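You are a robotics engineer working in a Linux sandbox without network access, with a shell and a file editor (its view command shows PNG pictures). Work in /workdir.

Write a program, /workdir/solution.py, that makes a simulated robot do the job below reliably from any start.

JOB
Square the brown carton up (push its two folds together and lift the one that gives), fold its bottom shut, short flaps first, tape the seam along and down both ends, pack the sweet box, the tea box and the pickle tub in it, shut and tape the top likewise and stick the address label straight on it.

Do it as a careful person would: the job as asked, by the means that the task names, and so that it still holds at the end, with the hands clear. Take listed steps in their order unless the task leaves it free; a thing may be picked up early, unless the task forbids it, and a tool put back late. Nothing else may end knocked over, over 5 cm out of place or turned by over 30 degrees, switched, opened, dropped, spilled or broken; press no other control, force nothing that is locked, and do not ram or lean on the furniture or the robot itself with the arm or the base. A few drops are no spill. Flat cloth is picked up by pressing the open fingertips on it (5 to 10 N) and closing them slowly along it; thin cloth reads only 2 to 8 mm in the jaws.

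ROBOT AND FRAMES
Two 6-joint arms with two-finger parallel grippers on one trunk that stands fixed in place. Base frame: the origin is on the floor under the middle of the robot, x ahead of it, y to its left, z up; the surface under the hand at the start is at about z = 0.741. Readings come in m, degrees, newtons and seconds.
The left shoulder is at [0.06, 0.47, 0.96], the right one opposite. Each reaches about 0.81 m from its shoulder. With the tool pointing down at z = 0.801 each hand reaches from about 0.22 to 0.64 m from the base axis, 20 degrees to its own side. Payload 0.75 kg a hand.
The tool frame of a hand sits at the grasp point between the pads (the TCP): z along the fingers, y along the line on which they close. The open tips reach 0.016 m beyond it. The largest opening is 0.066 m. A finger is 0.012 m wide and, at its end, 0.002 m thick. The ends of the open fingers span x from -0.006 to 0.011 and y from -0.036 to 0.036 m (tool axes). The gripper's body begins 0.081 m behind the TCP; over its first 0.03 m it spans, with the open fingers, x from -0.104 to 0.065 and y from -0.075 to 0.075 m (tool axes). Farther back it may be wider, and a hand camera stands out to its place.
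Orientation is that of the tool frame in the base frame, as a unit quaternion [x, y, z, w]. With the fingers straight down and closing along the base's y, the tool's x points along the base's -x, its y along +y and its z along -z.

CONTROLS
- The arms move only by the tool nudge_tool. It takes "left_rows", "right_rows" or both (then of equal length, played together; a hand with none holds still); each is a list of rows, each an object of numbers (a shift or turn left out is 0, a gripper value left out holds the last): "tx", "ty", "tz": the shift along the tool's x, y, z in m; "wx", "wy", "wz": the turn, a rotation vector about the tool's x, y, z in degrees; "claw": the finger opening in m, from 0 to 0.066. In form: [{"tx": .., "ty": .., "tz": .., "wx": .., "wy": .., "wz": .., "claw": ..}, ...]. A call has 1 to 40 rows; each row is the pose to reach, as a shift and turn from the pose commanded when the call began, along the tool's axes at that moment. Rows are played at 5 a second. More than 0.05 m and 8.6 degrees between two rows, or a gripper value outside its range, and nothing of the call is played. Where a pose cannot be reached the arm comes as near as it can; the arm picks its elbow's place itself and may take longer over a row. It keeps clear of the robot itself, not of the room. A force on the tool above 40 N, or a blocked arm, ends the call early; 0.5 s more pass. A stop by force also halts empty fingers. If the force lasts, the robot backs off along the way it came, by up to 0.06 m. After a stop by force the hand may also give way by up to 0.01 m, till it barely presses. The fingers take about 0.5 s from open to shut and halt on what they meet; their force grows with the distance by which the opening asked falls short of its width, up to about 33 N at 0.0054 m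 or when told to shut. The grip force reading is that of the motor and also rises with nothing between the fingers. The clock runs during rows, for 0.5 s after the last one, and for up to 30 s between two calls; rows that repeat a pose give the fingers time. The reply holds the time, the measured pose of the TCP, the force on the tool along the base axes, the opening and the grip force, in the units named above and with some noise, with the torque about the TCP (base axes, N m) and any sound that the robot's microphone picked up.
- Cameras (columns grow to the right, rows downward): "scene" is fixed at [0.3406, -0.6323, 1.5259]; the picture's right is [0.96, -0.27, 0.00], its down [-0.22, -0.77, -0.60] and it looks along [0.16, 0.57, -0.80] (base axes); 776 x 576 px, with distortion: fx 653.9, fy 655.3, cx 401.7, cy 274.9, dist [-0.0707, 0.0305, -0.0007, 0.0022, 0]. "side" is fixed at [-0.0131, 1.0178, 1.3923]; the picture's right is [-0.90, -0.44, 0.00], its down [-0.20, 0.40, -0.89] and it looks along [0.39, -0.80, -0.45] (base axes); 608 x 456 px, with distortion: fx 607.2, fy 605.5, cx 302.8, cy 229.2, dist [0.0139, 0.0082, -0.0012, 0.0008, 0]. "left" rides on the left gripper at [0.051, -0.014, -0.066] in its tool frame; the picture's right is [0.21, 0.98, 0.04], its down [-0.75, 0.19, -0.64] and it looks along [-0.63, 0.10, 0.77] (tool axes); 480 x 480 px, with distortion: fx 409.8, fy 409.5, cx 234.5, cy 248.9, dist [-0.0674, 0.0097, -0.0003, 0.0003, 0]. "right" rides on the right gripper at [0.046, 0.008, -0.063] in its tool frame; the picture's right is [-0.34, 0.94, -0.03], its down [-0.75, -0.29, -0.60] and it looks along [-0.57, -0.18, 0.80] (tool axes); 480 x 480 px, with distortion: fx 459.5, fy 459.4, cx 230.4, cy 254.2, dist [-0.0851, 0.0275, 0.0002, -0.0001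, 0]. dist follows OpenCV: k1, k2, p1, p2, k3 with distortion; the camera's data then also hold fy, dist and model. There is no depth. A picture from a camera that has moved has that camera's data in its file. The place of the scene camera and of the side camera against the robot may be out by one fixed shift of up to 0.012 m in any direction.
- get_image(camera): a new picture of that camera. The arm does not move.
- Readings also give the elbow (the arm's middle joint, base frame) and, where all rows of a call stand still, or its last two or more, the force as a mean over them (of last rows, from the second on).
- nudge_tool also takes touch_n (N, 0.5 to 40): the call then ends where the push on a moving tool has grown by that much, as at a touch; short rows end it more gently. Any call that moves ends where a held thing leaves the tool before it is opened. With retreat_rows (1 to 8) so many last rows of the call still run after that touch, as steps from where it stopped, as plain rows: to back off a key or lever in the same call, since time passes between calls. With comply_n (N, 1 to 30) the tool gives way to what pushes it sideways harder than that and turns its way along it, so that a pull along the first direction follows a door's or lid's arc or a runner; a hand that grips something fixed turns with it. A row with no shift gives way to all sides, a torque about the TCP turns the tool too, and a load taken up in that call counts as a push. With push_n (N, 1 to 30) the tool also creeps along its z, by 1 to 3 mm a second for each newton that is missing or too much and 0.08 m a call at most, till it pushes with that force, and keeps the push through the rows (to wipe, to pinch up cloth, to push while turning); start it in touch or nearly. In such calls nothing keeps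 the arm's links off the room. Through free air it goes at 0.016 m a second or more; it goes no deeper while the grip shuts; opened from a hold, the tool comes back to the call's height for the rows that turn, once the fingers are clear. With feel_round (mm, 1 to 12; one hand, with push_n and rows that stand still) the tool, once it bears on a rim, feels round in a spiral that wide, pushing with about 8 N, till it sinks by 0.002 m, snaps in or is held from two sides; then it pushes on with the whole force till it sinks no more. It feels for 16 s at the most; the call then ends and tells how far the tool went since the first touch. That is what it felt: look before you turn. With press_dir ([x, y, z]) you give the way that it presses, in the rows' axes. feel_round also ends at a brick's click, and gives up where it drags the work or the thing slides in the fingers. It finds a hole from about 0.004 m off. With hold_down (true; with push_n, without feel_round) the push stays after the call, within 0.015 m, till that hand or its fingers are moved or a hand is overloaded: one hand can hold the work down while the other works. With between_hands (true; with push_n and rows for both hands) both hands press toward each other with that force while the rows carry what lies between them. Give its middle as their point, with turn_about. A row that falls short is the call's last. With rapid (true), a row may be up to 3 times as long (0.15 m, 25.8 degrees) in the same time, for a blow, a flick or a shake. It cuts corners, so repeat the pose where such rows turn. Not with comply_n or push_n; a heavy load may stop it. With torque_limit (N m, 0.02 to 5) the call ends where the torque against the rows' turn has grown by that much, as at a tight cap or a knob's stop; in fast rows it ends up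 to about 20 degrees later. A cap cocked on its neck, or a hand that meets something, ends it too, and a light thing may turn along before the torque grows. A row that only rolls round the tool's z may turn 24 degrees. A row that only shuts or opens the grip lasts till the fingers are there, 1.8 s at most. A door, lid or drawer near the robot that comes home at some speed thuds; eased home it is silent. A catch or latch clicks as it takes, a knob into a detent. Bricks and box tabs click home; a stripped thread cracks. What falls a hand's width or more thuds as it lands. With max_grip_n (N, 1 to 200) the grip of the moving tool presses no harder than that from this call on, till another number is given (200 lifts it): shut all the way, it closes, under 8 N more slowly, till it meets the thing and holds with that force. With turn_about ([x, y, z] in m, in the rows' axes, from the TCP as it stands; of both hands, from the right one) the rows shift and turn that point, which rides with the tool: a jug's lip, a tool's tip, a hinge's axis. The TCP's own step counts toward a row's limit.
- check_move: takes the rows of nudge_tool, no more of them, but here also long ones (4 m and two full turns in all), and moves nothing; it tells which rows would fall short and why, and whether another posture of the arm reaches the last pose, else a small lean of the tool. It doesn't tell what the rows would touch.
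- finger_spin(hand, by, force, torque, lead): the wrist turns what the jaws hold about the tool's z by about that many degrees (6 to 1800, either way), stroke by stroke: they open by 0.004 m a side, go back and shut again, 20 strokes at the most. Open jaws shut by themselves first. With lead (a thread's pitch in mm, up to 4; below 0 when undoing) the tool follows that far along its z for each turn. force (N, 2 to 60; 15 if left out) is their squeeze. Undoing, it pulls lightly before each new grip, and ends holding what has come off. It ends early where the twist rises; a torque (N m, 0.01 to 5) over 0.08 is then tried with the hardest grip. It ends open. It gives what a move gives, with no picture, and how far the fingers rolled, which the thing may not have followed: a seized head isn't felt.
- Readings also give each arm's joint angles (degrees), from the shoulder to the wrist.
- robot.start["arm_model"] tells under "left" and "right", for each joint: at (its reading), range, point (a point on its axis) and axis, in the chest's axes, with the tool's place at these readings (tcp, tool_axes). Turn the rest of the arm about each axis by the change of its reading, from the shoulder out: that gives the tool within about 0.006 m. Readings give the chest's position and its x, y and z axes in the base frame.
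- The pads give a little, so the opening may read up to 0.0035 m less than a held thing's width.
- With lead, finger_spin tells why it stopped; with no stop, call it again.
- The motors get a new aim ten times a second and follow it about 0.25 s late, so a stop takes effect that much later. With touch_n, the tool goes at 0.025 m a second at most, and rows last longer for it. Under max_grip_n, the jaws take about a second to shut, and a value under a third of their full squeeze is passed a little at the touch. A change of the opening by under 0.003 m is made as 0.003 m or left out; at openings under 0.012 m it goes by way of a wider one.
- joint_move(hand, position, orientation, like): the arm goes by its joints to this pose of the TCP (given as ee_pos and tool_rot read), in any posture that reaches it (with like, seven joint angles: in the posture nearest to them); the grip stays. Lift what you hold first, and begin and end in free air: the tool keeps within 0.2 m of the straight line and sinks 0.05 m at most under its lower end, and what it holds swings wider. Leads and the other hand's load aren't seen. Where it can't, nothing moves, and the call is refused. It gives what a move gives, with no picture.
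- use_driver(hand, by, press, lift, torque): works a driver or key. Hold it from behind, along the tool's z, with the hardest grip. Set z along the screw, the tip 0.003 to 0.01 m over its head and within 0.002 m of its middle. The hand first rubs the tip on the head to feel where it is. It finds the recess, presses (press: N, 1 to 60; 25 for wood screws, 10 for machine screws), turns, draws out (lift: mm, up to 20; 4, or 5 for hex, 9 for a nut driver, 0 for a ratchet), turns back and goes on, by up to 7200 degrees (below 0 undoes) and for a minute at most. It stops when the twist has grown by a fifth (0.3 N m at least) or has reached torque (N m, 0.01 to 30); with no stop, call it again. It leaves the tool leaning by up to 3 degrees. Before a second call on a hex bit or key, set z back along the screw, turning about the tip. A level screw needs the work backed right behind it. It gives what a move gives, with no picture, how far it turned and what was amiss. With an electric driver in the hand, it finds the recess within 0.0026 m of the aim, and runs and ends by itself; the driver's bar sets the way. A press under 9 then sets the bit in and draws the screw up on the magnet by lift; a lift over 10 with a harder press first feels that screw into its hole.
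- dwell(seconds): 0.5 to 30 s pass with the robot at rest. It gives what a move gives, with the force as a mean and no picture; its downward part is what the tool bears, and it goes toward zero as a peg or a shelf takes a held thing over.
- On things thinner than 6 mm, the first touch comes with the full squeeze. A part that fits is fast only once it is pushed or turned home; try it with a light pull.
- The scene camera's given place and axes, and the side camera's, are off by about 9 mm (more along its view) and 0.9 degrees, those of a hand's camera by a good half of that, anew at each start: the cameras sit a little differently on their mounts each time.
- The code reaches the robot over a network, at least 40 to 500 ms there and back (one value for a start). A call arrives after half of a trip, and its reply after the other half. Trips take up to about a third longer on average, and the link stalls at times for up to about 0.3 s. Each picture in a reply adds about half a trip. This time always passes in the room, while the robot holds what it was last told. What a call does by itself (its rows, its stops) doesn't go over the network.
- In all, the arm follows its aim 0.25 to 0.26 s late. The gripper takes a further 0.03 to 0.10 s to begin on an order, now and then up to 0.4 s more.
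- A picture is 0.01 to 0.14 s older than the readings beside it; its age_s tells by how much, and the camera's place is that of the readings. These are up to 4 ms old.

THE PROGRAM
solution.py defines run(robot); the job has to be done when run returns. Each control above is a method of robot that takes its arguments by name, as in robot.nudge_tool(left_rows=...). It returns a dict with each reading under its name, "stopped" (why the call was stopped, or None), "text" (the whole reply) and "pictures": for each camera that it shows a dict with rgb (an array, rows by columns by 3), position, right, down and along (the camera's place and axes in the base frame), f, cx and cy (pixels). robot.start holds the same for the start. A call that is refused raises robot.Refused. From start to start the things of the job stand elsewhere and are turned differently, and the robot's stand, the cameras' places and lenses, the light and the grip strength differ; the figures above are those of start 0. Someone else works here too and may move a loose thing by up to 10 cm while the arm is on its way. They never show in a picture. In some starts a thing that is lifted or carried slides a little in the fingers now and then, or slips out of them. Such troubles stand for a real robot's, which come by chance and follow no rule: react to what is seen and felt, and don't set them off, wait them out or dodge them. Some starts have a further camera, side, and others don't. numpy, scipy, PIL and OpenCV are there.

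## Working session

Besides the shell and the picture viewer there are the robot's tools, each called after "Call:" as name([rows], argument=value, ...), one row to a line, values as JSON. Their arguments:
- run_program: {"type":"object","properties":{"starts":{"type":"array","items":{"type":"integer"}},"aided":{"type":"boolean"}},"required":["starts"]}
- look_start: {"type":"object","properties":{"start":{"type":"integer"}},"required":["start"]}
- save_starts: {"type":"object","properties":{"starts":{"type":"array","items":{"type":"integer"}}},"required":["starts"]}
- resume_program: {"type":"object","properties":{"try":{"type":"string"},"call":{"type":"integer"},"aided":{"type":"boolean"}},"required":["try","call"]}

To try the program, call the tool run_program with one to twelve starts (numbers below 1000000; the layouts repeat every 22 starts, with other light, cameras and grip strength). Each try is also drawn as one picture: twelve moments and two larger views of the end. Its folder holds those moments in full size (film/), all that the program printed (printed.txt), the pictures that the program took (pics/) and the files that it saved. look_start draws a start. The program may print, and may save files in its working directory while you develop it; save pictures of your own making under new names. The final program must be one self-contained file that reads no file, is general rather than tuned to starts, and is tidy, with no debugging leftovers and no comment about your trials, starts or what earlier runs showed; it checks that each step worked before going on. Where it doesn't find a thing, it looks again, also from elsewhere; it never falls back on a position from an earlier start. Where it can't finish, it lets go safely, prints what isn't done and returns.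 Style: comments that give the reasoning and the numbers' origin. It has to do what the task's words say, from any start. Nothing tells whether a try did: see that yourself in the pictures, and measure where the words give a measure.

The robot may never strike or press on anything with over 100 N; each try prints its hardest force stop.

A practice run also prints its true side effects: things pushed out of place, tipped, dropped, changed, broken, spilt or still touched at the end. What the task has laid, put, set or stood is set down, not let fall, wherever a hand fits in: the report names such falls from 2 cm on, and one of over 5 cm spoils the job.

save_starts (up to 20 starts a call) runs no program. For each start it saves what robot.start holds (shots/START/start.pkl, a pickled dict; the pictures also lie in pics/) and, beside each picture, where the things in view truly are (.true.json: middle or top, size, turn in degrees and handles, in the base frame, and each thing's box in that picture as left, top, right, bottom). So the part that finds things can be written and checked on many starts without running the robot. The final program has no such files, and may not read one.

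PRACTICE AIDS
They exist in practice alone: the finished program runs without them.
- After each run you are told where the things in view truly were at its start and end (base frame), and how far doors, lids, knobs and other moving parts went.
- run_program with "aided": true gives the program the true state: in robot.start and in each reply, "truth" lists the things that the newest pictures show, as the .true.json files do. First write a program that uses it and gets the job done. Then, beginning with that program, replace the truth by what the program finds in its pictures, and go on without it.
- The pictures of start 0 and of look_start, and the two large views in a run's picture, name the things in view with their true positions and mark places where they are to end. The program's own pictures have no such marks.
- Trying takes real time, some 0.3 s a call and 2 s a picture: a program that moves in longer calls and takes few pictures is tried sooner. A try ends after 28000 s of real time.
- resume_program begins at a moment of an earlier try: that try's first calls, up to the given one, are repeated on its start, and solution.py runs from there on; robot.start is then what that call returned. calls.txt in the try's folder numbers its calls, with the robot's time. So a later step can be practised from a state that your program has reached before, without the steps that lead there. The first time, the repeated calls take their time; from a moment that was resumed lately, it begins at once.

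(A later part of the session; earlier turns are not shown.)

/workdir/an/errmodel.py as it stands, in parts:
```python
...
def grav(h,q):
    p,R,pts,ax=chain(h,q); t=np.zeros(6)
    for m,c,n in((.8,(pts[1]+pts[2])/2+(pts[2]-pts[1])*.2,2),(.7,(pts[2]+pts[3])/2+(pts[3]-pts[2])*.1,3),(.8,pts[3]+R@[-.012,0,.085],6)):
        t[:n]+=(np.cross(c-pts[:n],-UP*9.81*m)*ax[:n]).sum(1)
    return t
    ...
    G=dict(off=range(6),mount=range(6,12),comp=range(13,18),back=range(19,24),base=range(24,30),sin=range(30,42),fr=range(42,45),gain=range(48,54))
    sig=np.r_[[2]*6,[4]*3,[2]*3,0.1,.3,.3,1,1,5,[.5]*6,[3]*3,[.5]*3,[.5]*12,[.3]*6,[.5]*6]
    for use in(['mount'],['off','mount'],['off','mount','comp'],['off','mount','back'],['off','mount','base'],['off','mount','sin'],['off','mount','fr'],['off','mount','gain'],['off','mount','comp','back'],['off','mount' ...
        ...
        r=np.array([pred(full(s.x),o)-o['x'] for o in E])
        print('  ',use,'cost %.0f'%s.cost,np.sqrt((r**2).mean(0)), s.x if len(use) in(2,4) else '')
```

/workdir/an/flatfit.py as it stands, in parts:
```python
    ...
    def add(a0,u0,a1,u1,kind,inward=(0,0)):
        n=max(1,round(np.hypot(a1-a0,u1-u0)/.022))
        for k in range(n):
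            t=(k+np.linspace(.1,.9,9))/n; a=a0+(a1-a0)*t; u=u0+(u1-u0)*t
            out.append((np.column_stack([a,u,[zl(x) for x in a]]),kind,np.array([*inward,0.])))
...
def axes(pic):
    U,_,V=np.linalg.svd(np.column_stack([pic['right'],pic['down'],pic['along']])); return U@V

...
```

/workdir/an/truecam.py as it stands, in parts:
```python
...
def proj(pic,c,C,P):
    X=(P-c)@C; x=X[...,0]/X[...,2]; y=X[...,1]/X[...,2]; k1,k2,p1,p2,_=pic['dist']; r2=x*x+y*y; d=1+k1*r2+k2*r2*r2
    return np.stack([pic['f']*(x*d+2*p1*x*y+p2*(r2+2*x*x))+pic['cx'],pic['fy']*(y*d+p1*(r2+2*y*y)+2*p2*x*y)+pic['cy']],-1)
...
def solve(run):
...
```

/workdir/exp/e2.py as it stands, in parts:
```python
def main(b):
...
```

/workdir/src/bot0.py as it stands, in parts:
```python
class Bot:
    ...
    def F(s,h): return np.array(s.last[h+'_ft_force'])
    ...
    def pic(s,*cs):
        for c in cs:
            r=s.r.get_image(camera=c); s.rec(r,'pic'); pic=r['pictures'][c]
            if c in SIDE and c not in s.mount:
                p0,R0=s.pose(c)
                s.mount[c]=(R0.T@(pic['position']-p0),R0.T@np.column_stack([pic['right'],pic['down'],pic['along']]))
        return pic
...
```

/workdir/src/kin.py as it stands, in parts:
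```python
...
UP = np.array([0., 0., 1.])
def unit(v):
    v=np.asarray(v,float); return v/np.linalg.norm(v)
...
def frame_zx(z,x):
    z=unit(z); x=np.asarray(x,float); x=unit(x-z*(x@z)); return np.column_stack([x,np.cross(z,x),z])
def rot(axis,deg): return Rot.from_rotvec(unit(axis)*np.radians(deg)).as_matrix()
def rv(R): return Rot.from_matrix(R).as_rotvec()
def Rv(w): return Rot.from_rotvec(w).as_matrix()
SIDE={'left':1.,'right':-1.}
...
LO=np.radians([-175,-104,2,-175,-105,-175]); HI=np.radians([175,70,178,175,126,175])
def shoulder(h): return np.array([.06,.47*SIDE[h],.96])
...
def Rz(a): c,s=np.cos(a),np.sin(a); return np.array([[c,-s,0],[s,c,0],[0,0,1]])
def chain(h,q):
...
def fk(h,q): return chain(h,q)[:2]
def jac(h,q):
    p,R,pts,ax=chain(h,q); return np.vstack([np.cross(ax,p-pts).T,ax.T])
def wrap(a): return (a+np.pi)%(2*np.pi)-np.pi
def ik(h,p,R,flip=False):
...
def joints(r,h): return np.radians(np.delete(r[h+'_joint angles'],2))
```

```bash
cd /workdir; cat > an/stiff.py <<'E'
exec(open('an/errmodel.py').read().split("for run in")[0])
for run in ('003_start0','003_start5'):
  L=pickle.load(open(f'runs/{run}/log.pkl','rb'))
  for h in SIDE:
    X=[];prev=None;qp=None
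    for e in L:
        if e['kind']=='pic': continue
        if prev is not None and np.allclose(e['cmd'][h][0],prev): continue
        prev=e['cmd'][h][0]
        r=e['last']; q=joints(r,h); qc=ik(h,*e['cmd'][h],flip=q[4]<0)
        if qc is not None and qp is not None:
            J=jac(h,q); tau=J[:3].T@r[h+'_ft_force']; tw=J[3:].T@r[h+'_wrist_torque']
            X.append((np.degrees(wrap(q-qc)),np.r_[tau[:3],tw[3:]],grav(h,q),np.degrees(q-qp)))
        qp=q
    X=np.array(X)[1:-1]
    print(run,h,len(X))
    for j in range(6):
        m=abs(X[:,3,j])>1.
        Y=X[m][:,:,j]; sg=np.sign(Y[:,3])
        A=np.column_stack([np.ones(len(Y)),Y[:,2],sg,sg*abs(Y[:,2])])
        o=''
        for k in(0,1):
            c=np.linalg.solve(A.T@A+np.eye(4)*1e-3,A.T@Y[:,k]); o+=' | %s res %.2f'%(c,(A@c-Y[:,k]).std())
        print(j,m.sum(),'g %.2f+-%.2f'%(Y[:,2].mean(),Y[:,2].std()),o)
E
python3 an/stiff.py
```

```text
003_start0 left 23
0 16 g 0.00+-0.00  | [-0.08  0.   -0.23  0.  ] res 0.13 | [-0.15  0.   -0.21  0.  ] res 0.79
1 18 g 7.19+-1.24  | [-0.    0.17  0.61 -0.18] res 0.30 | [-1.38  0.2  -2.21  0.29] res 0.64
2 23 g 3.62+-0.21  | [-2.07  0.72  0.07 -0.14] res 0.31 | [-2.78  0.78  7.98 -2.63] res 0.57
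3 20 g -0.05+-0.27  | [ 0.08  0.35  0.03 -1.38] res 0.61 | [-0.    0.24 -0.04  0.13] res 0.05
4 22 g 0.08+-0.20  | [-0.01  0.09 -0.1  -0.3 ] res 0.18 | [ 0.02  0.06 -0.03 -0.06] res 0.04
5 23 g 0.02+-0.04  | [-0.18  2.24 -0.48  0.54] res 0.54 | [-0.   -0.22 -0.07 -0.04] res 0.04
003_start0 right 22
0 20 g 0.00+-0.00  | [-0.08  0.   -0.25  0.  ] res 0.23 | [-0.2   0.   -0.49  0.  ] res 0.93
1 18 g 6.77+-1.94  | [ 1.53 -0.11 -0.66  0.06] res 1.07 | [-0.37  0.12 -0.34  0.02] res 0.43
2 20 g 3.47+-0.36  | [ 1.71 -0.16 -0.    0.03] res 2.23 | [ 3.12 -0.91 -3.22  0.45] res 0.34
3 22 g 0.02+-0.25  | [ 0.    1.24 -0.22  0.53] res 0.20 | [ 0.01  0.05 -0.08  0.06] res 0.03
4 22 g -0.02+-0.21  | [-0.33  1.46  0.2  -0.83] res 0.71 | [ 0.    0.04 -0.06 -0.04] res 0.02
5 18 g 0.01+-0.02  | [ -0.21 -10.72  -0.42  17.07] res 0.96 | [ 0.01 -0.09 -0.03 -0.82] res 0.04
003_start5 left 23
0 19 g 0.00+-0.00  | [-0.03  0.   -0.26  0.  ] res 0.12 | [ 0.03  0.   -0.41  0.  ] res 0.88
1 20 g 7.15+-1.23  | [ 0.29  0.14 -0.17 -0.08] res 0.12 | [-0.15  0.06 -1.22  0.18] res 0.53
2 21 g 3.68+-0.11  | [-2.99  0.94  0.04 -0.13] res 0.28 | [-2.39  0.68  0.69 -0.67] res 0.54
3 21 g -0.15+-0.21  | [-0.04  0.73 -0.07 -0.46] res 0.25 | [-0.   -0.   -0.01 -0.17] res 0.04
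4 18 g 0.15+-0.13  | [-0.02  0.08 -0.15  0.  ] res 0.16 | [-0.04  0.19  0.03 -0.32] res 0.03
5 21 g 0.00+-0.03  | [-0.05 -1.64 -0.28  2.5 ] res 0.26 | [ 0.   -0.24 -0.05 -0.45] res 0.03
003_start5 right 23
0 22 g 0.00+-0.00  | [-0.03  0.   -0.16  0.  ] res 0.16 | [ 0.03  0.   -0.38  0.  ] res 0.42
1 21 g 6.38+-1.79  | [ 0.09  0.17 -0.38 -0.05] res 0.15 | [ 0.31  0.03 -0.21  0.01] res 0.67
2 23 g 3.63+-0.19  | [-1.65  0.57 -0.48  0.01] res 0.26 | [ 3.08 -0.83 -2.51  0.23] res 0.56
3 23 g 0.01+-0.19  | [-0.09  0.13  0.03 -1.19] res 0.27 | [-0.01  0.11 -0.04 -0.01] res 0.05
4 23 g 0.11+-0.20  | [ 0.04  0.19 -0.13 -0.34] res 0.22 | [-0.01 -0.05 -0.07 -0.  ] res 0.04
5 19 g 0.01+-0.02  | [-0.06  1.18 -0.24 -6.52] res 0.32 | [ 0.   -0.46 -0.06 -0.72] res 0.04
```

```bash
cd /workdir; cat > an/fing.py <<'E'
exec(open('an/flatfit.py').read().split("if __name__")[0])
ims=[]
for run in('003_start0','003_start5'):
    L=pickle.load(open(f'runs/{run}/log.pkl','rb'))
    for h in SIDE:
        seen=set()
        for e in L[4:]:
            if e['kind']=='pic' and h in e['pictures']:
                w=round(e['last'][h+'_width'],2)
                if w in seen or w==.03: continue
                seen.add(w); pic=e['pictures'][h]; p,R=fk(h,joints(e['last'],h)); w=e['last'][h+'_width']
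                im=(255*(pic['rgb']/255.)**.5).astype(np.uint8)
                for s in(1,-1):
                    uv=proj(pic,pic['position'],axes(pic),np.array([[-.006,s*w/2,.016],[.011,s*w/2,.016],[0,s*w/2,0]])@R.T+p).astype(int)
                    cv2.line(im,uv[0],uv[1],(255,0,0)); cv2.circle(im,uv[2],2,(0,255,0))
                ims.append(im)
cv2.imwrite('v/a.png',np.vstack([np.hstack(ims[:4]),np.hstack(ims[4:8])])[...,::-1])
E
python3 an/fing.py; sed -i "s/s.x if len(use) in(2,4) else ''/s.x if use[-1]=='base' and len(use)==3 else ''/" an/errmodel.py; python3 an/errmodel.py | grep -E "start|'mount', 'base'"
```

```text
003_start0 left 22 mount sd [0.44 0.34 0.26]
   ['off', 'mount', 'base'] cost 30 [0.85 0.52 1.2  0.09 0.16 0.06] [-0.16  0.01  0.2   0.55  0.13 -1.33 -8.18  1.36  6.17 -0.1   0.04  1.57  2.82  0.61  2.25 -0.09  0.22  0.01]
003_start0 right 23 mount sd [0.38 0.38 0.44]
   ['off', 'mount', 'base'] cost 42 [1.59 1.43 1.16 0.25 0.29 0.06] [ 0.45 -0.14  0.06 -2.52 -0.42  1.79  5.23 -1.66 -2.91  0.1  -0.02  2.58 -1.06  3.71  2.45  0.09  0.57  0.03]
003_start5 left 22 mount sd [0.42 0.52 0.32]
   ['off', 'mount', 'base'] cost 24 [1.14 0.87 1.26 0.18 0.11 0.08] [-0.71 -0.15  0.26  2.38 -1.14  0.39 -5.85  0.07  7.49  0.47  0.26 -0.14 -4.1   4.14 -3.19 -0.32 -0.3   0.04]
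003_start5 right 24 mount sd [0.32 0.59 0.47]
   ['off', 'mount', 'base'] cost 47 [2.09 2.01 1.01 0.32 0.32 0.11] [ 0.04  0.63 -0.62 -0.16  0.91 -1.6  -3.72 -1.65  3.63  0.05 -0.23 -1.42  2.22  0.39  0.92  0.32  0.23  0.  ]Traceback (most recent call last):
  File "/workdir/an/fing.py", line 17, in <module>
    cv2.imwrite('v/a.png',np.vstack([np.hstack(ims[:4]),np.hstack(ims[4:8])])[...,::-1])
                          ~~~~~~~~~^^^^^^^^^^^^^^^^^^^^^^^^^^^^^^^^^^^^^^^^^^
    return _nx.concatenate(arrs, 0, dtype=dtype, casting=casting)
           ~~~~~~~~~~~~~~~^^^^^^^^^^^^^^^^^^^^^^^^^^^^^^^^^^^^^^^
ValueError: all the input array dimensions except for the concatenation axis must match exactly, but along dimension 1, the array at index 0 has size 1920 and the array at index 1 has size 1440
```

View /workdir/v/a.png

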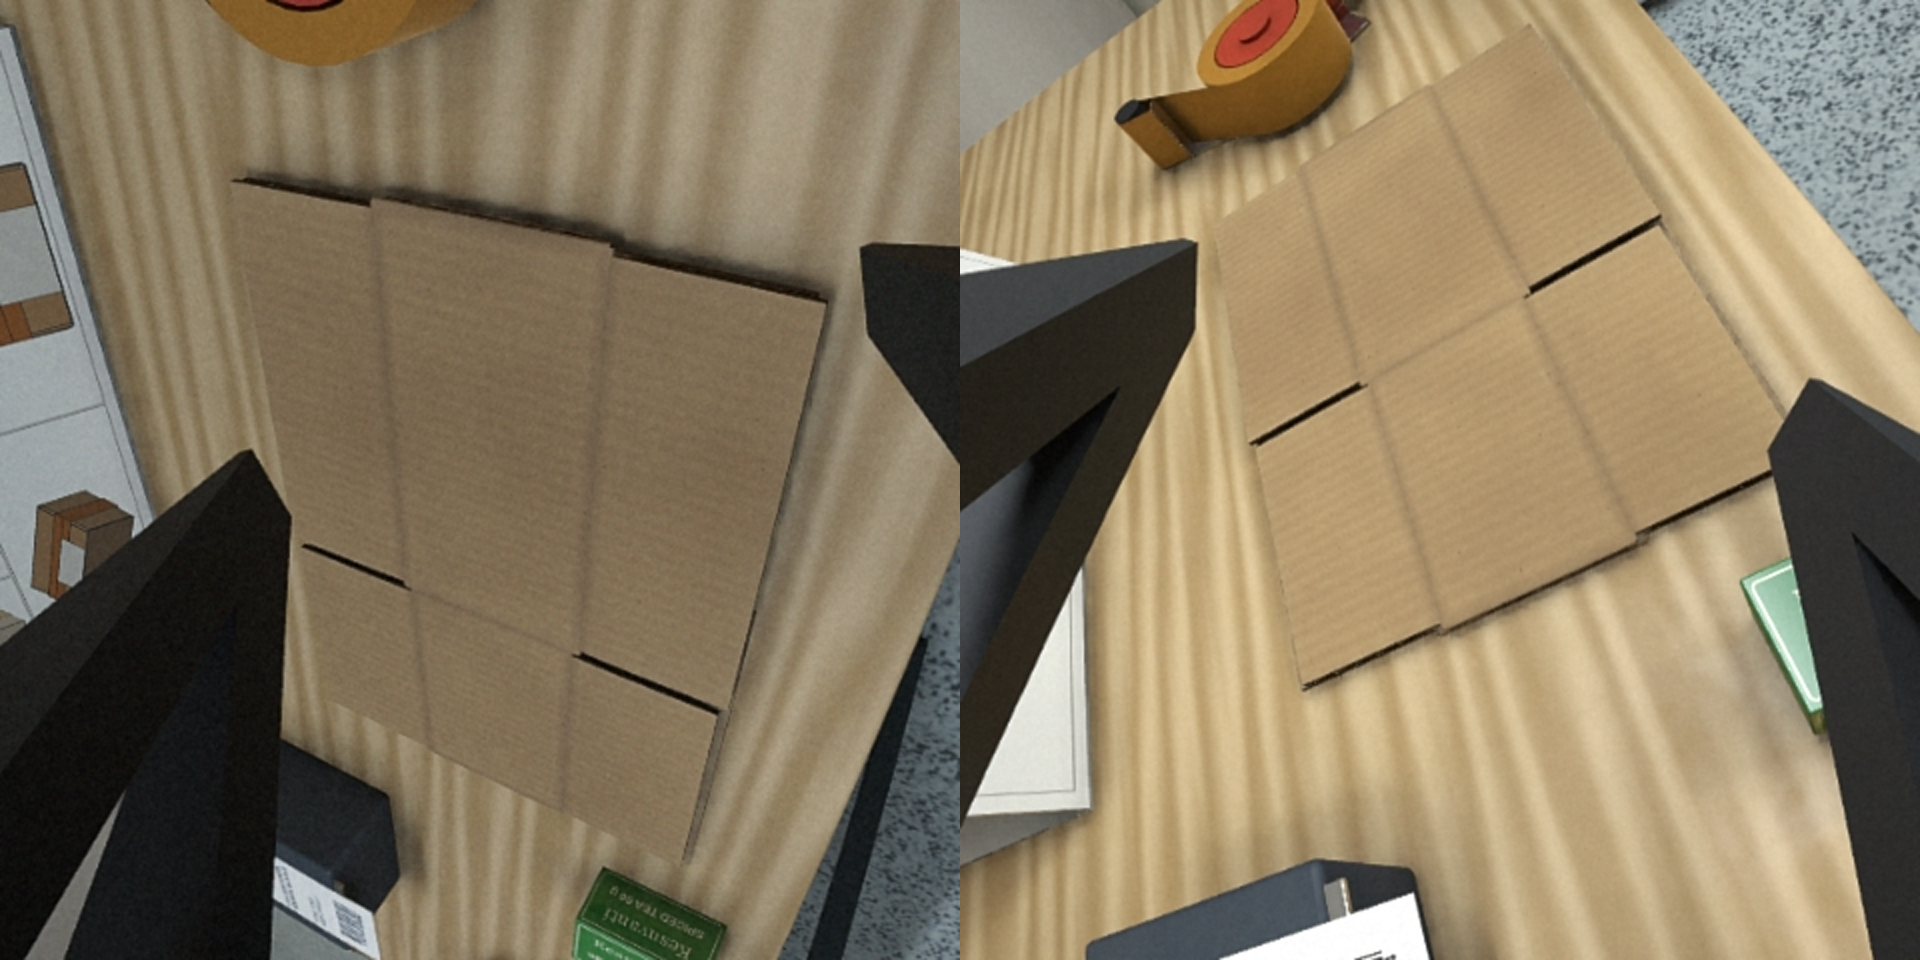

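```bash
cd /workdir; python3 - <<'E'
s=open('an/fing.py').read()
s=s.replace("cv2.imwrite('v/a.png'","ims.append(ims[0]*0)\ncv2.imwrite('v/a.png'")
s=s.replace("                ims.append(im)","""                    m={('0','left'):[-8.18,1.36,6.17],('0','right'):[5.23,-1.66,-2.91],('5','left'):[-5.85,.07,7.49],('5','right'):[-3.72,-1.65,3.63]}[run[-1],h]
                    uv=proj(pic,pic['position']+R@m/1e3,axes(pic),np.array([[-.006,s*w/2,.016],[.011,s*w/2,.016],[0,s*w/2,0]])@R.T+p).astype(int)
                    cv2.line(im,uv[0],uv[1],(0,0,255)); cv2.circle(im,uv[2],2,(0,255,255))
                ims.append(im)""")
open('an/fing.py','w').write(s)
E
python3 an/fing.py
```

```text
(no output)
```

View /workdir/v/a.png

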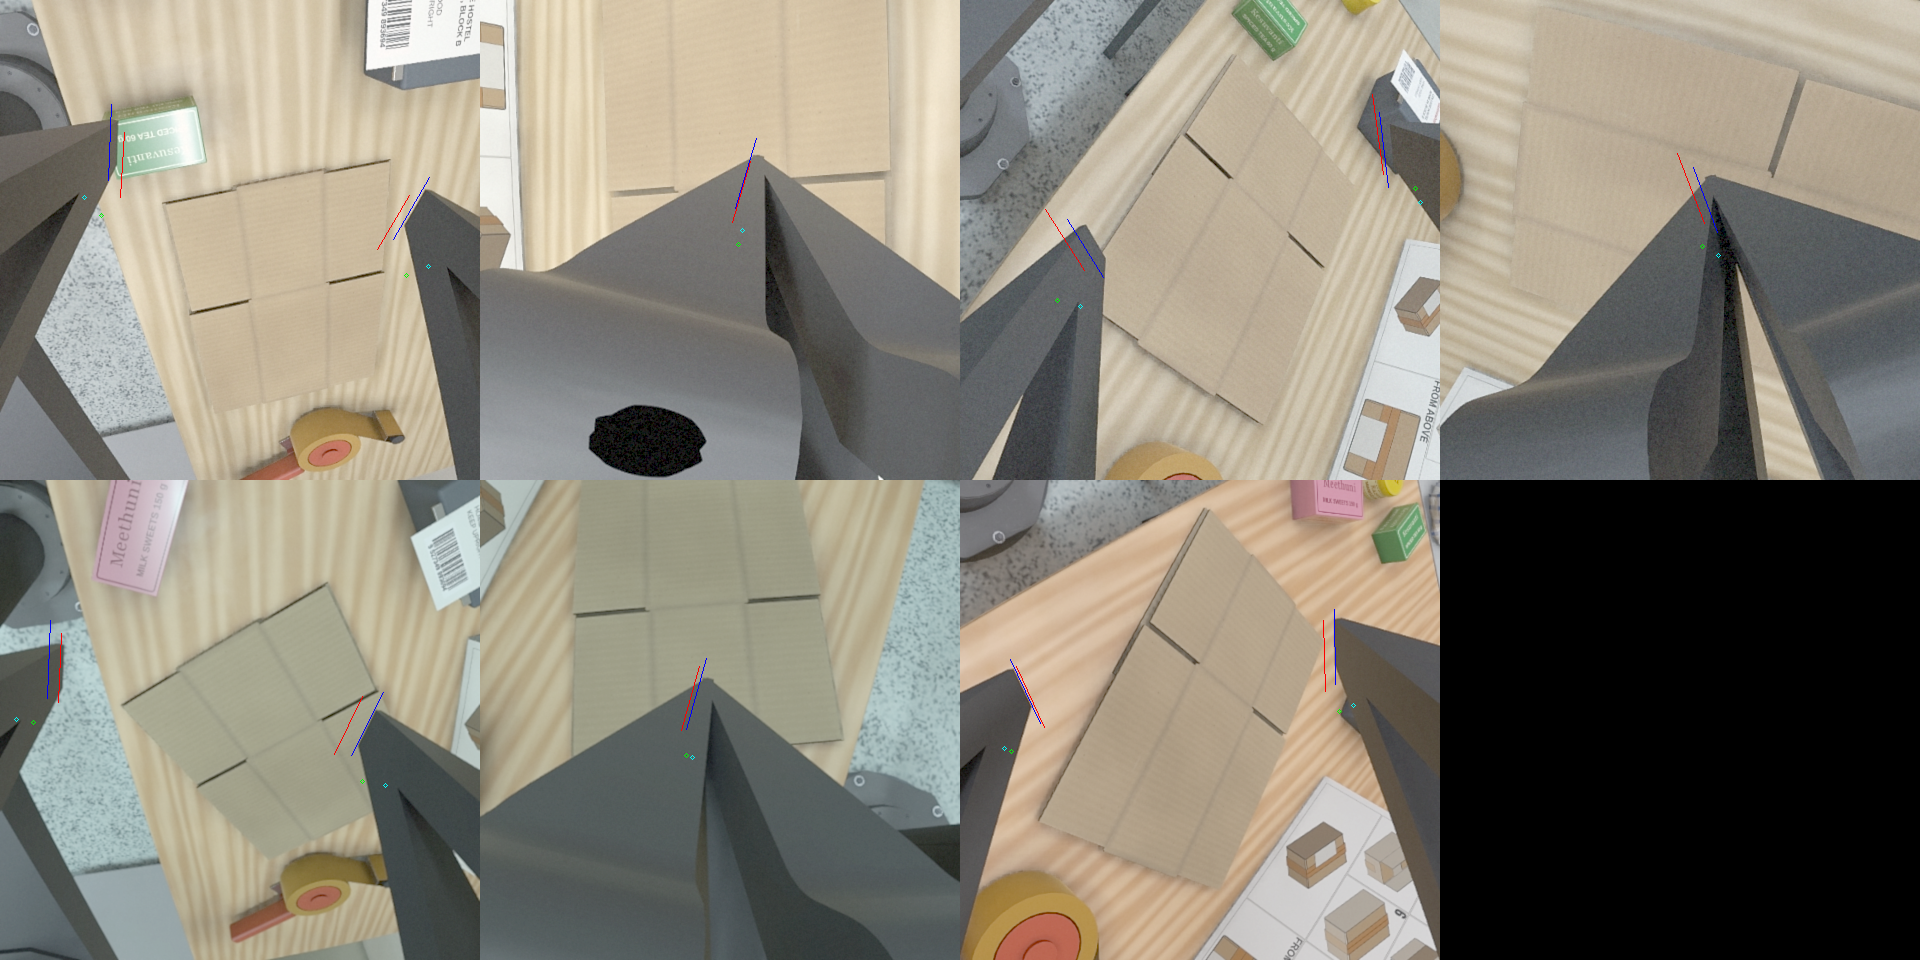

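```bash
cd /workdir
sed -i "s/sig=np.r_\[\[2\]\*6,\[4\]\*3,\[2\]\*3/sig=np.r_[[.6]*3,[3]*3,[5]*3,[.3]*3/" an/errmodel.py; python3 an/errmodel.py | grep -E "start|'mount', 'base'"
cat > src/bot1.py <<'E'
def grav(h,q):
    p,R,pts,ax=chain(h,q); t=np.zeros(6)
    for m,c,n in((.8,pts[1]+(pts[2]-pts[1])*.7,2),(.7,pts[2]+(pts[3]-pts[2])*.6,3),(.8,pts[3]+R@[-.012,0,.085],6)):
        t[:n]+=(np.cross(c-pts[:n],-UP*9.81*m)*ax[:n]).sum(1)
    return t
LOG=open('log.txt','w')
def say(*a):
    print(*a,file=LOG); LOG.flush()
class Arm:
    def __init__(s,h,cal):
        s.h=h; s.cal=np.array(cal,float); s.lean=np.zeros(6); s.bias=np.zeros(3); s.flip=False
    def true(s,q):
        z=s.cal; p,R=fk(s.h,q+np.radians(z[:6])); B=Rv(np.radians(z[15:18]))
        return shoulder(s.h)+B@(p-shoulder(s.h))+z[12:15]/1e3,B@R
    def solve(s,p,R,flip=None):
        z=s.cal; B=Rv(np.radians(z[15:18]))
        q=ik(s.h,shoulder(s.h)+B.T@(p-z[12:15]/1e3-shoulder(s.h)),B.T@R,s.flip if flip is None else flip)
        return None if q is None else q-np.radians(z[:6])
    def droop(s,q,lean):
        g=grav(s.h,q)
        return np.radians(g*[0,.16,.13,1.,.15,0]-.8*lean*[.25,.15+.08*abs(g[1]),.45,.2,.17,.3])
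    def read(s,r):
        s.q=joints(r,s.h); p,s.R=s.true(s.q); s.p=p+r[s.h+'_ee_pos']-fk(s.h,s.q)[0]
        s.F=np.array(r[s.h+'_ft_force']); s.w=r[s.h+'_width']; s.flip=s.q[4]<0
    def resync(s):
        s.goal=(s.p.copy(),s.R.copy()); s.qg=s.q.copy()
class Bot:
    def __init__(s,robot):
        s.r=robot; s.log=[]; s.truth={}; s.n=0
        s.arm={h:Arm(h,CAL[h]) for h in SIDE}; s.L=s.arm['left']; s.R=s.arm['right']
        s.fresh=robot.start.get('time')==0
        s.last=robot.start
        s.rec(robot.start if s.fresh else robot.dwell(seconds=.5),'start')
        for h,a in s.arm.items():
            a.resync(); a.cmd=(np.array(s.last[h+'_ee_pos']),fk(h,a.q)[1])
        if s.fresh: s.n=0
        else:
            st=pickle.load(open('/workdir/resume.pkl','rb')); s.n=st['n']+1; s.truth={**st['truth_all'],**s.truth}
            for h,a in s.arm.items():
                for k in('cmd','goal','qg','lean','bias'): setattr(a,k,st['arms'][h][k])
    def rec(s,r,kind):
        s.n+=1
        for x in r.get('truth') or []: s.truth[x['name']]=x
        if 'time' in r:
            s.last=r
            for a in s.arm.values(): a.read(r)
        import copy
        s.log.append(dict(n=s.n,kind=kind,arms={h:copy.deepcopy(a.__dict__) for h,a in s.arm.items()},last={k:v for k,v in s.last.items() if k not in('pictures','truth')},truth=r.get('truth'),truth_all=dict(s.truth),pictures=r.get('pictures'),stopped=r['stopped']))
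    def save(s): pickle.dump(s.log,open('log.pkl','wb'))
    def rows(s,h,path):
        a=s.arm[h]; p0,R0=a.cmd; out=[]
        for p,R,c in path:
            qs=[a.solve(p+a.bias,R,f) for f in(False,True)]
            if qs[0] is None: raise RuntimeError(f'out of reach {h} {p}')
            q=min(qs,key=lambda q:abs(q-a.qg).sum())
            if (q<LO).any() or (q>HI).any() or abs(q-a.qg).max()>.6: say('UNREACH',h,p.round(3),np.degrees(q).round(),np.degrees(a.qg).round())
            a.lean=np.clip(a.lean+np.degrees(q-a.qg)/.15,-1,1); a.qg=q; a.goal=(p,R)
            a.cmd=pc,Rc=fk(h,q-a.droop(q,a.lean))
            d=dict(zip(('tx','ty','tz','wx','wy','wz'),map(float,[*R0.T@(pc-p0),*np.degrees(rv(R0.T@Rc))])))
            if c is not None: d['claw']=float(c)
            out.append(d)
        return out
    def play(s,paths,**kw):
        n=len(next(iter(paths.values())))
        for i in range(0,n,40):
            r=s.r.nudge_tool(**{h+'_rows':s.rows(h,p[i:i+40]) for h,p in paths.items()},**kw)
            extra=[l for l in r['text'].split('\n') if l.split(':')[0] not in s.log[0]['last'] and 'allow a turn' not in l]
            if extra: say('TEXT',extra)
            if r['stopped']:
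                say('STOP',r['stopped'])
                for h in paths:
                    a=s.arm[h]; a.read(r); a.resync(); a.cmd=fk(h,a.q-a.droop(a.q,a.lean*0))
            s.rec(r,'move')
            if r['stopped']: break
        return r
    def path(s,step=.03,ang=7,n=1,hold=0,opts={},**ways):
        cur={h:(*s.arm[h].goal,None) for h in ways}; paths={h:[] for h in ways}
        for i in range(len(next(iter(ways.values())))):
            m=n
            for h in ways:
                g=ways[h][i]; m=max(m,int(np.ceil(np.linalg.norm(g[0]-cur[h][0])/step)),int(np.ceil(np.degrees(np.linalg.norm(rv(cur[h][1].T@g[1])))/ang)))
            for h in ways:
                g=ways[h][i]; p0,R0=cur[h][:2]; w=rv(R0.T@g[1])
                paths[h]+=[(p0+(g[0]-p0)*k/m,R0@Rv(w*k/m),g[2] if len(g)>2 else None) for k in range(1,m+1)]; cur[h]=(np.array(g[0]),g[1])
        for h in ways: paths[h]+=[paths[h][-1]]*hold
        return s.play(paths,**opts)
    def move(s,left=None,right=None,**kw):
        return s.path(**{h:[g] for h,g in(('left',left),('right',right)) if g is not None},**kw)
    def settle(s,*hs,n=1):
        for k in range(n):
            for h in hs: a=s.arm[h]; a.bias=a.bias+(a.goal[0]-a.p)*.7
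            s.move(**{h:s.arm[h].goal for h in hs})
    def grip(s,h,w,**opts): return s.move(**{h:(*s.arm[h].goal,w)},hold=2,opts=opts)
    def jmove(s,h,p,R,flip=False):
        a=s.arm[h]; q=a.solve(p+a.bias,R,flip); a.lean=np.clip(a.lean+np.degrees(q-a.qg)/.15,-1,1); a.qg=q; a.goal=(np.array(p),R); a.cmd=fk(h,q-a.droop(q,a.lean))
        r=s.r.joint_move(hand=h,position=a.cmd[0].tolist(),orientation=Rot.from_matrix(a.cmd[1]).as_quat().tolist(),like=np.insert(np.degrees(q),2,0).tolist())
        s.rec(r,'jmove'); return r
    def dwell(s,t):
        r=s.r.dwell(seconds=t); s.rec(r,'dwell'); return r
    def show(s,tag,hs=('left','right')):
        for h in hs:
            a=s.arm[h]; pc,Rc=a.goal
            say(f"{tag} #{s.n} t={s.last['time']} {h[0]} p={a.p.round(3).tolist()} e={((a.p-pc)*1000).round(1).tolist()} er={np.degrees(rv(a.R@Rc.T)).round(1).tolist()} F={a.F.tolist()} T={s.last[h+'_wrist_torque']} w={a.w} q={np.degrees(a.q).round().astype(int).tolist()}".replace(', ',','))
    def pic(s,*cs):
        for c in cs:
            r=s.r.get_image(camera=c); s.rec(r,'pic'); pic=r['pictures'][c]
            os.makedirs('p',exist_ok=True); cv2.imwrite(f'p/{s.n:03d}_{c}.png',pic['rgb'][...,::-1])
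        return pic
    def carton(s,tag=''):
        T={t['name']:t for t in s.log[-1]['truth']}; c=s.truth['brown carton']
        g=lambda n: T.get('brown carton '+n,{}).get('now','?')
        say(f"{tag} #{s.n} CARTON {c['centre']} yaw {c.get('yaw')} tilt {c.get('tilt')} wall {g('right wall')} {g('left wall')} botLRFB {[g(n+' bottom flap') for n in('left','right','front','back')]} top {[g(n+' top flap') for n in('left','right','front','back')]}".replace('.0,',',').replace("'",""))
def run(robot):
    b=Bot(robot); t0=time.time()
    try: main(b)
    finally:
        b.save(); say('real',round(time.time()-t0))
def park(h):
    d=rot(UP,-SIDE[h]*10)@[1,0,0]
    return shoulder(h)+d*.3+UP*.08, frame_zx(-UP,-d)
E
cat > res.py <<'E'
import sys,pickle,glob
L=pickle.load(open(glob.glob(f'runs/{sys.argv[1]}*')[0]+'/log.pkl','rb'))
e=[e for e in L if e['n']==int(sys.argv[2])][-1]
pickle.dump({k:v for k,v in e.items() if k!='pictures'},open('resume.pkl','wb')); print(e['kind'],e['last']['time'])
E
```

```text
003_start0 left 22 mount sd [0.44 0.34 0.26]
   ['off', 'mount', 'base'] cost 29 [0.87 0.52 1.21 0.09 0.16 0.06] [-0.09  0.02  0.19  0.56  0.13 -2.86 -8.57  0.21  6.25 -0.09  0.04  0.03  2.84  0.75  2.34 -0.08  0.21  0.06]
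003_start0 right 23 mount sd [0.38 0.38 0.44]
   ['off', 'mount', 'base'] cost 41 [1.6  1.43 1.15 0.24 0.29 0.06] [ 0.28 -0.13  0.06 -2.52 -0.42  4.32  5.52 -3.94 -2.94  0.1  -0.03  0.05 -1.08  3.73  2.43  0.1   0.57  0.19]
003_start5 left 22 mount sd [0.42 0.52 0.32]
   ['off', 'mount', 'base'] cost 25 [1.14 0.88 1.26 0.18 0.11 0.08] [-0.45 -0.13  0.25  2.38 -1.14  0.52 -5.86  0.16  7.63  0.46  0.26 -0.   -4.22  4.2  -3.   -0.32 -0.3   0.31]
003_start5 right 24 mount sd [0.32 0.59 0.47]
   ['off', 'mount', 'base'] cost 48 [2.12 2.02 1.02 0.32 0.32 0.11] [ 0.02  0.59 -0.6  -0.16  0.9  -3.   -4.18 -0.49  3.68  0.05 -0.22 -0.03  2.26  0.42  0.93  0.3   0.25  0.02]
```

```bash
cd /workdir; cat > src/cal0.py <<'E'
CAL={'left':[-0.09,0.02,0.19,0.56,0.13,-2.86,-8.57,0.21,6.25,-0.09,0.04,0.03,2.84,0.75,2.34,-0.08,0.21,0.06],
'right':[0.28,-0.13,0.06,-2.52,-0.42,4.32,5.52,-3.94,-2.94,0.1,-0.03,0.05,-1.08,3.73,2.43,0.1,0.57,0.19]}
Z0=.741
def tilt(d,deg,cam=-1):
    """tool along d, deg below level; cam=-1: camera underneath"""
    a=np.radians(deg); d=unit(d); return frame_zx(d*np.cos(a)-UP*np.sin(a),cam*(d*np.sin(a)+UP*np.cos(a)))
def tip(p,R,w=None,off=(0,0,.016)):
    return (np.array(p)-R@off,R) if w is None else (np.array(p)-R@off,R,w)
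E
cat > exp/e3.py <<'E'
def main(b):
    b.move(left=([.4,.2,.96],tilt([0,-1,0],45)),right=([.4,-.12,.9],tilt([1,0,0],90)))
    for w in(.066,0):
        for yaw in((0,45,90,135,180) if w else (180,90,0,-45,-90)):
            b.move(right=([.4,-.12,.9],tilt(rot(UP,yaw)@[1,0,0],90),w),hold=1); b.pic('left')
    b.move(right=([.4,-.12,.9],tilt([1,0,0],90),.066))
    c=b.truth['brown carton']; A=Rz(np.radians(c['yaw'])); o=np.r_[c['centre'][:2],Z0]; a,u=A[:,0],A[:,1]
    P=lambda x,y,z:o+A@[x,y,z]
    RL=tilt(a,70); RR=tilt(-a,70)
    b.move(left=tip(P(-.115,0,.1),RL,.066),right=tip(P(.275,0,.12),RR,.066))
    b.move(left=tip(P(-.115,0,.012),RL),right=tip(P(.275,0,.012),RR)); b.show('above'); b.settle('left','right'); b.show('settled')
    b.pic('scene','side','left','right')
    for z in(.008,.004,0,-.004,-.008,-.012,-.016,-.008,0,.004):
        b.move(left=tip(P(-.115,0,z),RL),right=tip(P(.275,0,z),RR),hold=2); b.show(f'z{z}')
    b.move(left=tip(P(-.113,0,.001),RL),right=tip(P(.275,0,.002),RR))
    for x in(.265,.26,.255,.25,.245):
        b.move(right=tip(P(x,0,.002),RR),hold=2); b.show(f'x{x}'); b.carton()
    b.pic('scene')
    for th in(5,10,20,30,45,60,75,90):
        t=np.radians(th); RR=tilt(-a,max(70-th,25))
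        b.move(right=tip(P(.105+.14*np.cos(t),0,.14*np.sin(t)),RR),step=.008); b.show(f'th{th}'); b.carton()
        if th in(20,45,90): b.pic('side','scene')
    b.dwell(2); b.carton()
    for th in(80,70,60,45):
        t=np.radians(th)
        b.move(right=tip(P(.105+.14*np.cos(t),0,.14*np.sin(t)),RR),step=.008); b.carton(f'back{th}')
    b.dwell(5); b.carton(); b.pic('scene')
E
cat > mk.sh <<'E'
cat src/kin.py src/cal0.py src/bot1.py exp/$1.py > solution.py
E
sh mk.sh e3
```

```text
(no output)
```

Call:
run_program(starts=[0], aided=true)

```text
start 0: the program ran to its end; ended at 88 s after 67 calls; force stops 1, the hardest at 42 N; side effects: parcel right is still touched; picture: runs/004_start0/film.png
truly, at the start (base frame, m): brown carton middle [0.477, -0.1, 0.743], turned -93.0 degrees; sweet box middle [0.367, 0.255, 0.76], turned -28.0 degrees; brown carton inside top [0.432, -0.098, 0.82], turned -93.0 degrees; tea box middle [0.37, 0.083, 0.762], turned 177.0 degrees; pickle tub middle [0.48, 0.294, 0.761], turned -135.0 degrees; address label middle [0.605, 0.148, 0.816], turned -93.0 degrees; brown carton left bottom flap middle [0.394, -0.066, 0.75], turned to 0.0 degrees (shut 90.0, open 0.0); brown carton front bottom flap middle [0.388, -0.096, 0.743], turned to 0.0 degrees (shut 90.0, open 0.0); brown carton back bottom flap middle [0.38, -0.245, 0.752], turned to 0.0 degrees (shut 90.0, open 0.0); brown carton left wall middle [0.478, -0.07, 0.75], turned to 2.0 degrees (shut 90.0, open 0.0); brown carton right bottom flap middle [0.383, -0.276, 0.746], turned to -0.0 degrees (shut 90.0, open 0.0); brown carton back wall middle [0.469, -0.25, 0.752], turned to 178.0 degrees (shut 90.0, open 0.0); brown carton right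 wall middle [0.467, -0.28, 0.746], turned to 2.0 degrees (shut 90.0, open 0.0); brown carton left top flap middle [0.563, -0.075, 0.75], turned to 0.0 degrees (shut 90.0, open 0.0); brown carton front top flap middle [0.566, -0.105, 0.743], turned to 0.0 degrees (shut 90.0, open 0.0); brown carton back top flap middle [0.558, -0.255, 0.752], turned to 0.0 degrees (shut 90.0, open 0.0)
truly, at the end (base frame, m): brown carton middle [0.494, -0.083, 0.743], turned -94.0 degrees; sweet box middle [0.367, 0.255, 0.76], turned -28.0 degrees; brown carton inside top [0.45, -0.08, 0.82], turned -94.0 degrees; tea box middle [0.37, 0.083, 0.762], turned 177.0 degrees; pickle tub middle [0.48, 0.294, 0.761], turned -135.0 degrees; address label middle [0.605, 0.148, 0.816], turned -93.0 degrees; brown carton left wall middle [0.497, -0.036, 0.793], turned to 38.6 degrees (shut 90.0, open 0.0); brown carton right wall middle [0.483, -0.248, 0.79], turned to 38.6 degrees (shut 90.0, open 0.0); brown carton right bottom flap middle [0.399, -0.242, 0.79], turned to -0.0 degrees (shut 90.0, open 0.0); brown carton left bottom flap middle [0.413, -0.03, 0.793], turned to 0.0 degrees (shut 90.0, open 0.0); brown carton left top flap middle [0.582, -0.041, 0.793], turned to 0.0 degrees (shut 90.0, open 0.0); brown carton back wall middle [0.487, -0.2, 0.841], turned to 141.4 degrees (shut 90.0, open 0.0); brown carton right top flap middle [0.568, -0.253, 0.79], turned to -0.0 degrees (shut 90.0, open 0.0); brown carton back bottom flap middle [0.398, -0.194, 0.841], turned to 0.0 degrees (shut 90.0, open 0.0); brown carton front bottom flap middle [0.406, -0.077, 0.743], turned to 0.0 degrees (shut 90.0, open 0.0); brown carton front top flap middle [0.583, -0.089, 0.743], turned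 to 0.1 degrees (shut 90.0, open 0.0)
truly, parts that move: brown carton left bottom flap turns from 90 (shut) to 0 (open) degrees: 0 at the start, 0 to 0 on the way, 0 at the end; brown carton front bottom flap turns from 90 (shut) to 0 (open) degrees: 0 at the start, 0 to 0 on the way, 0 at the end; brown carton back bottom flap turns from 90 (shut) to 0 (open) degrees: 0 at the start, 0 to 0 on the way, 0 at the end; brown carton left wall turns from 90 (shut) to 0 (open) degrees: 2 at the start, 2 to 69.1 on the way, 38.6 at the end; brown carton right bottom flap turns from 90 (shut) to 0 (open) degrees: -0 at the start, -0 to -0 on the way, -0 at the end; brown carton back wall turns from 90 (shut) to 0 (open) degrees: 178 at the start, 110.9 to 178 on the way, 141.4 at the end; brown carton right wall turns from 90 (shut) to 0 (open) degrees: 2 at the start, 2 to 69.1 on the way, 38.6 at the end; brown carton left top flap turns from 90 (shut) to 0 (open) degrees: 0 at the start, 0 to 0 on the way, 0 at the end
```

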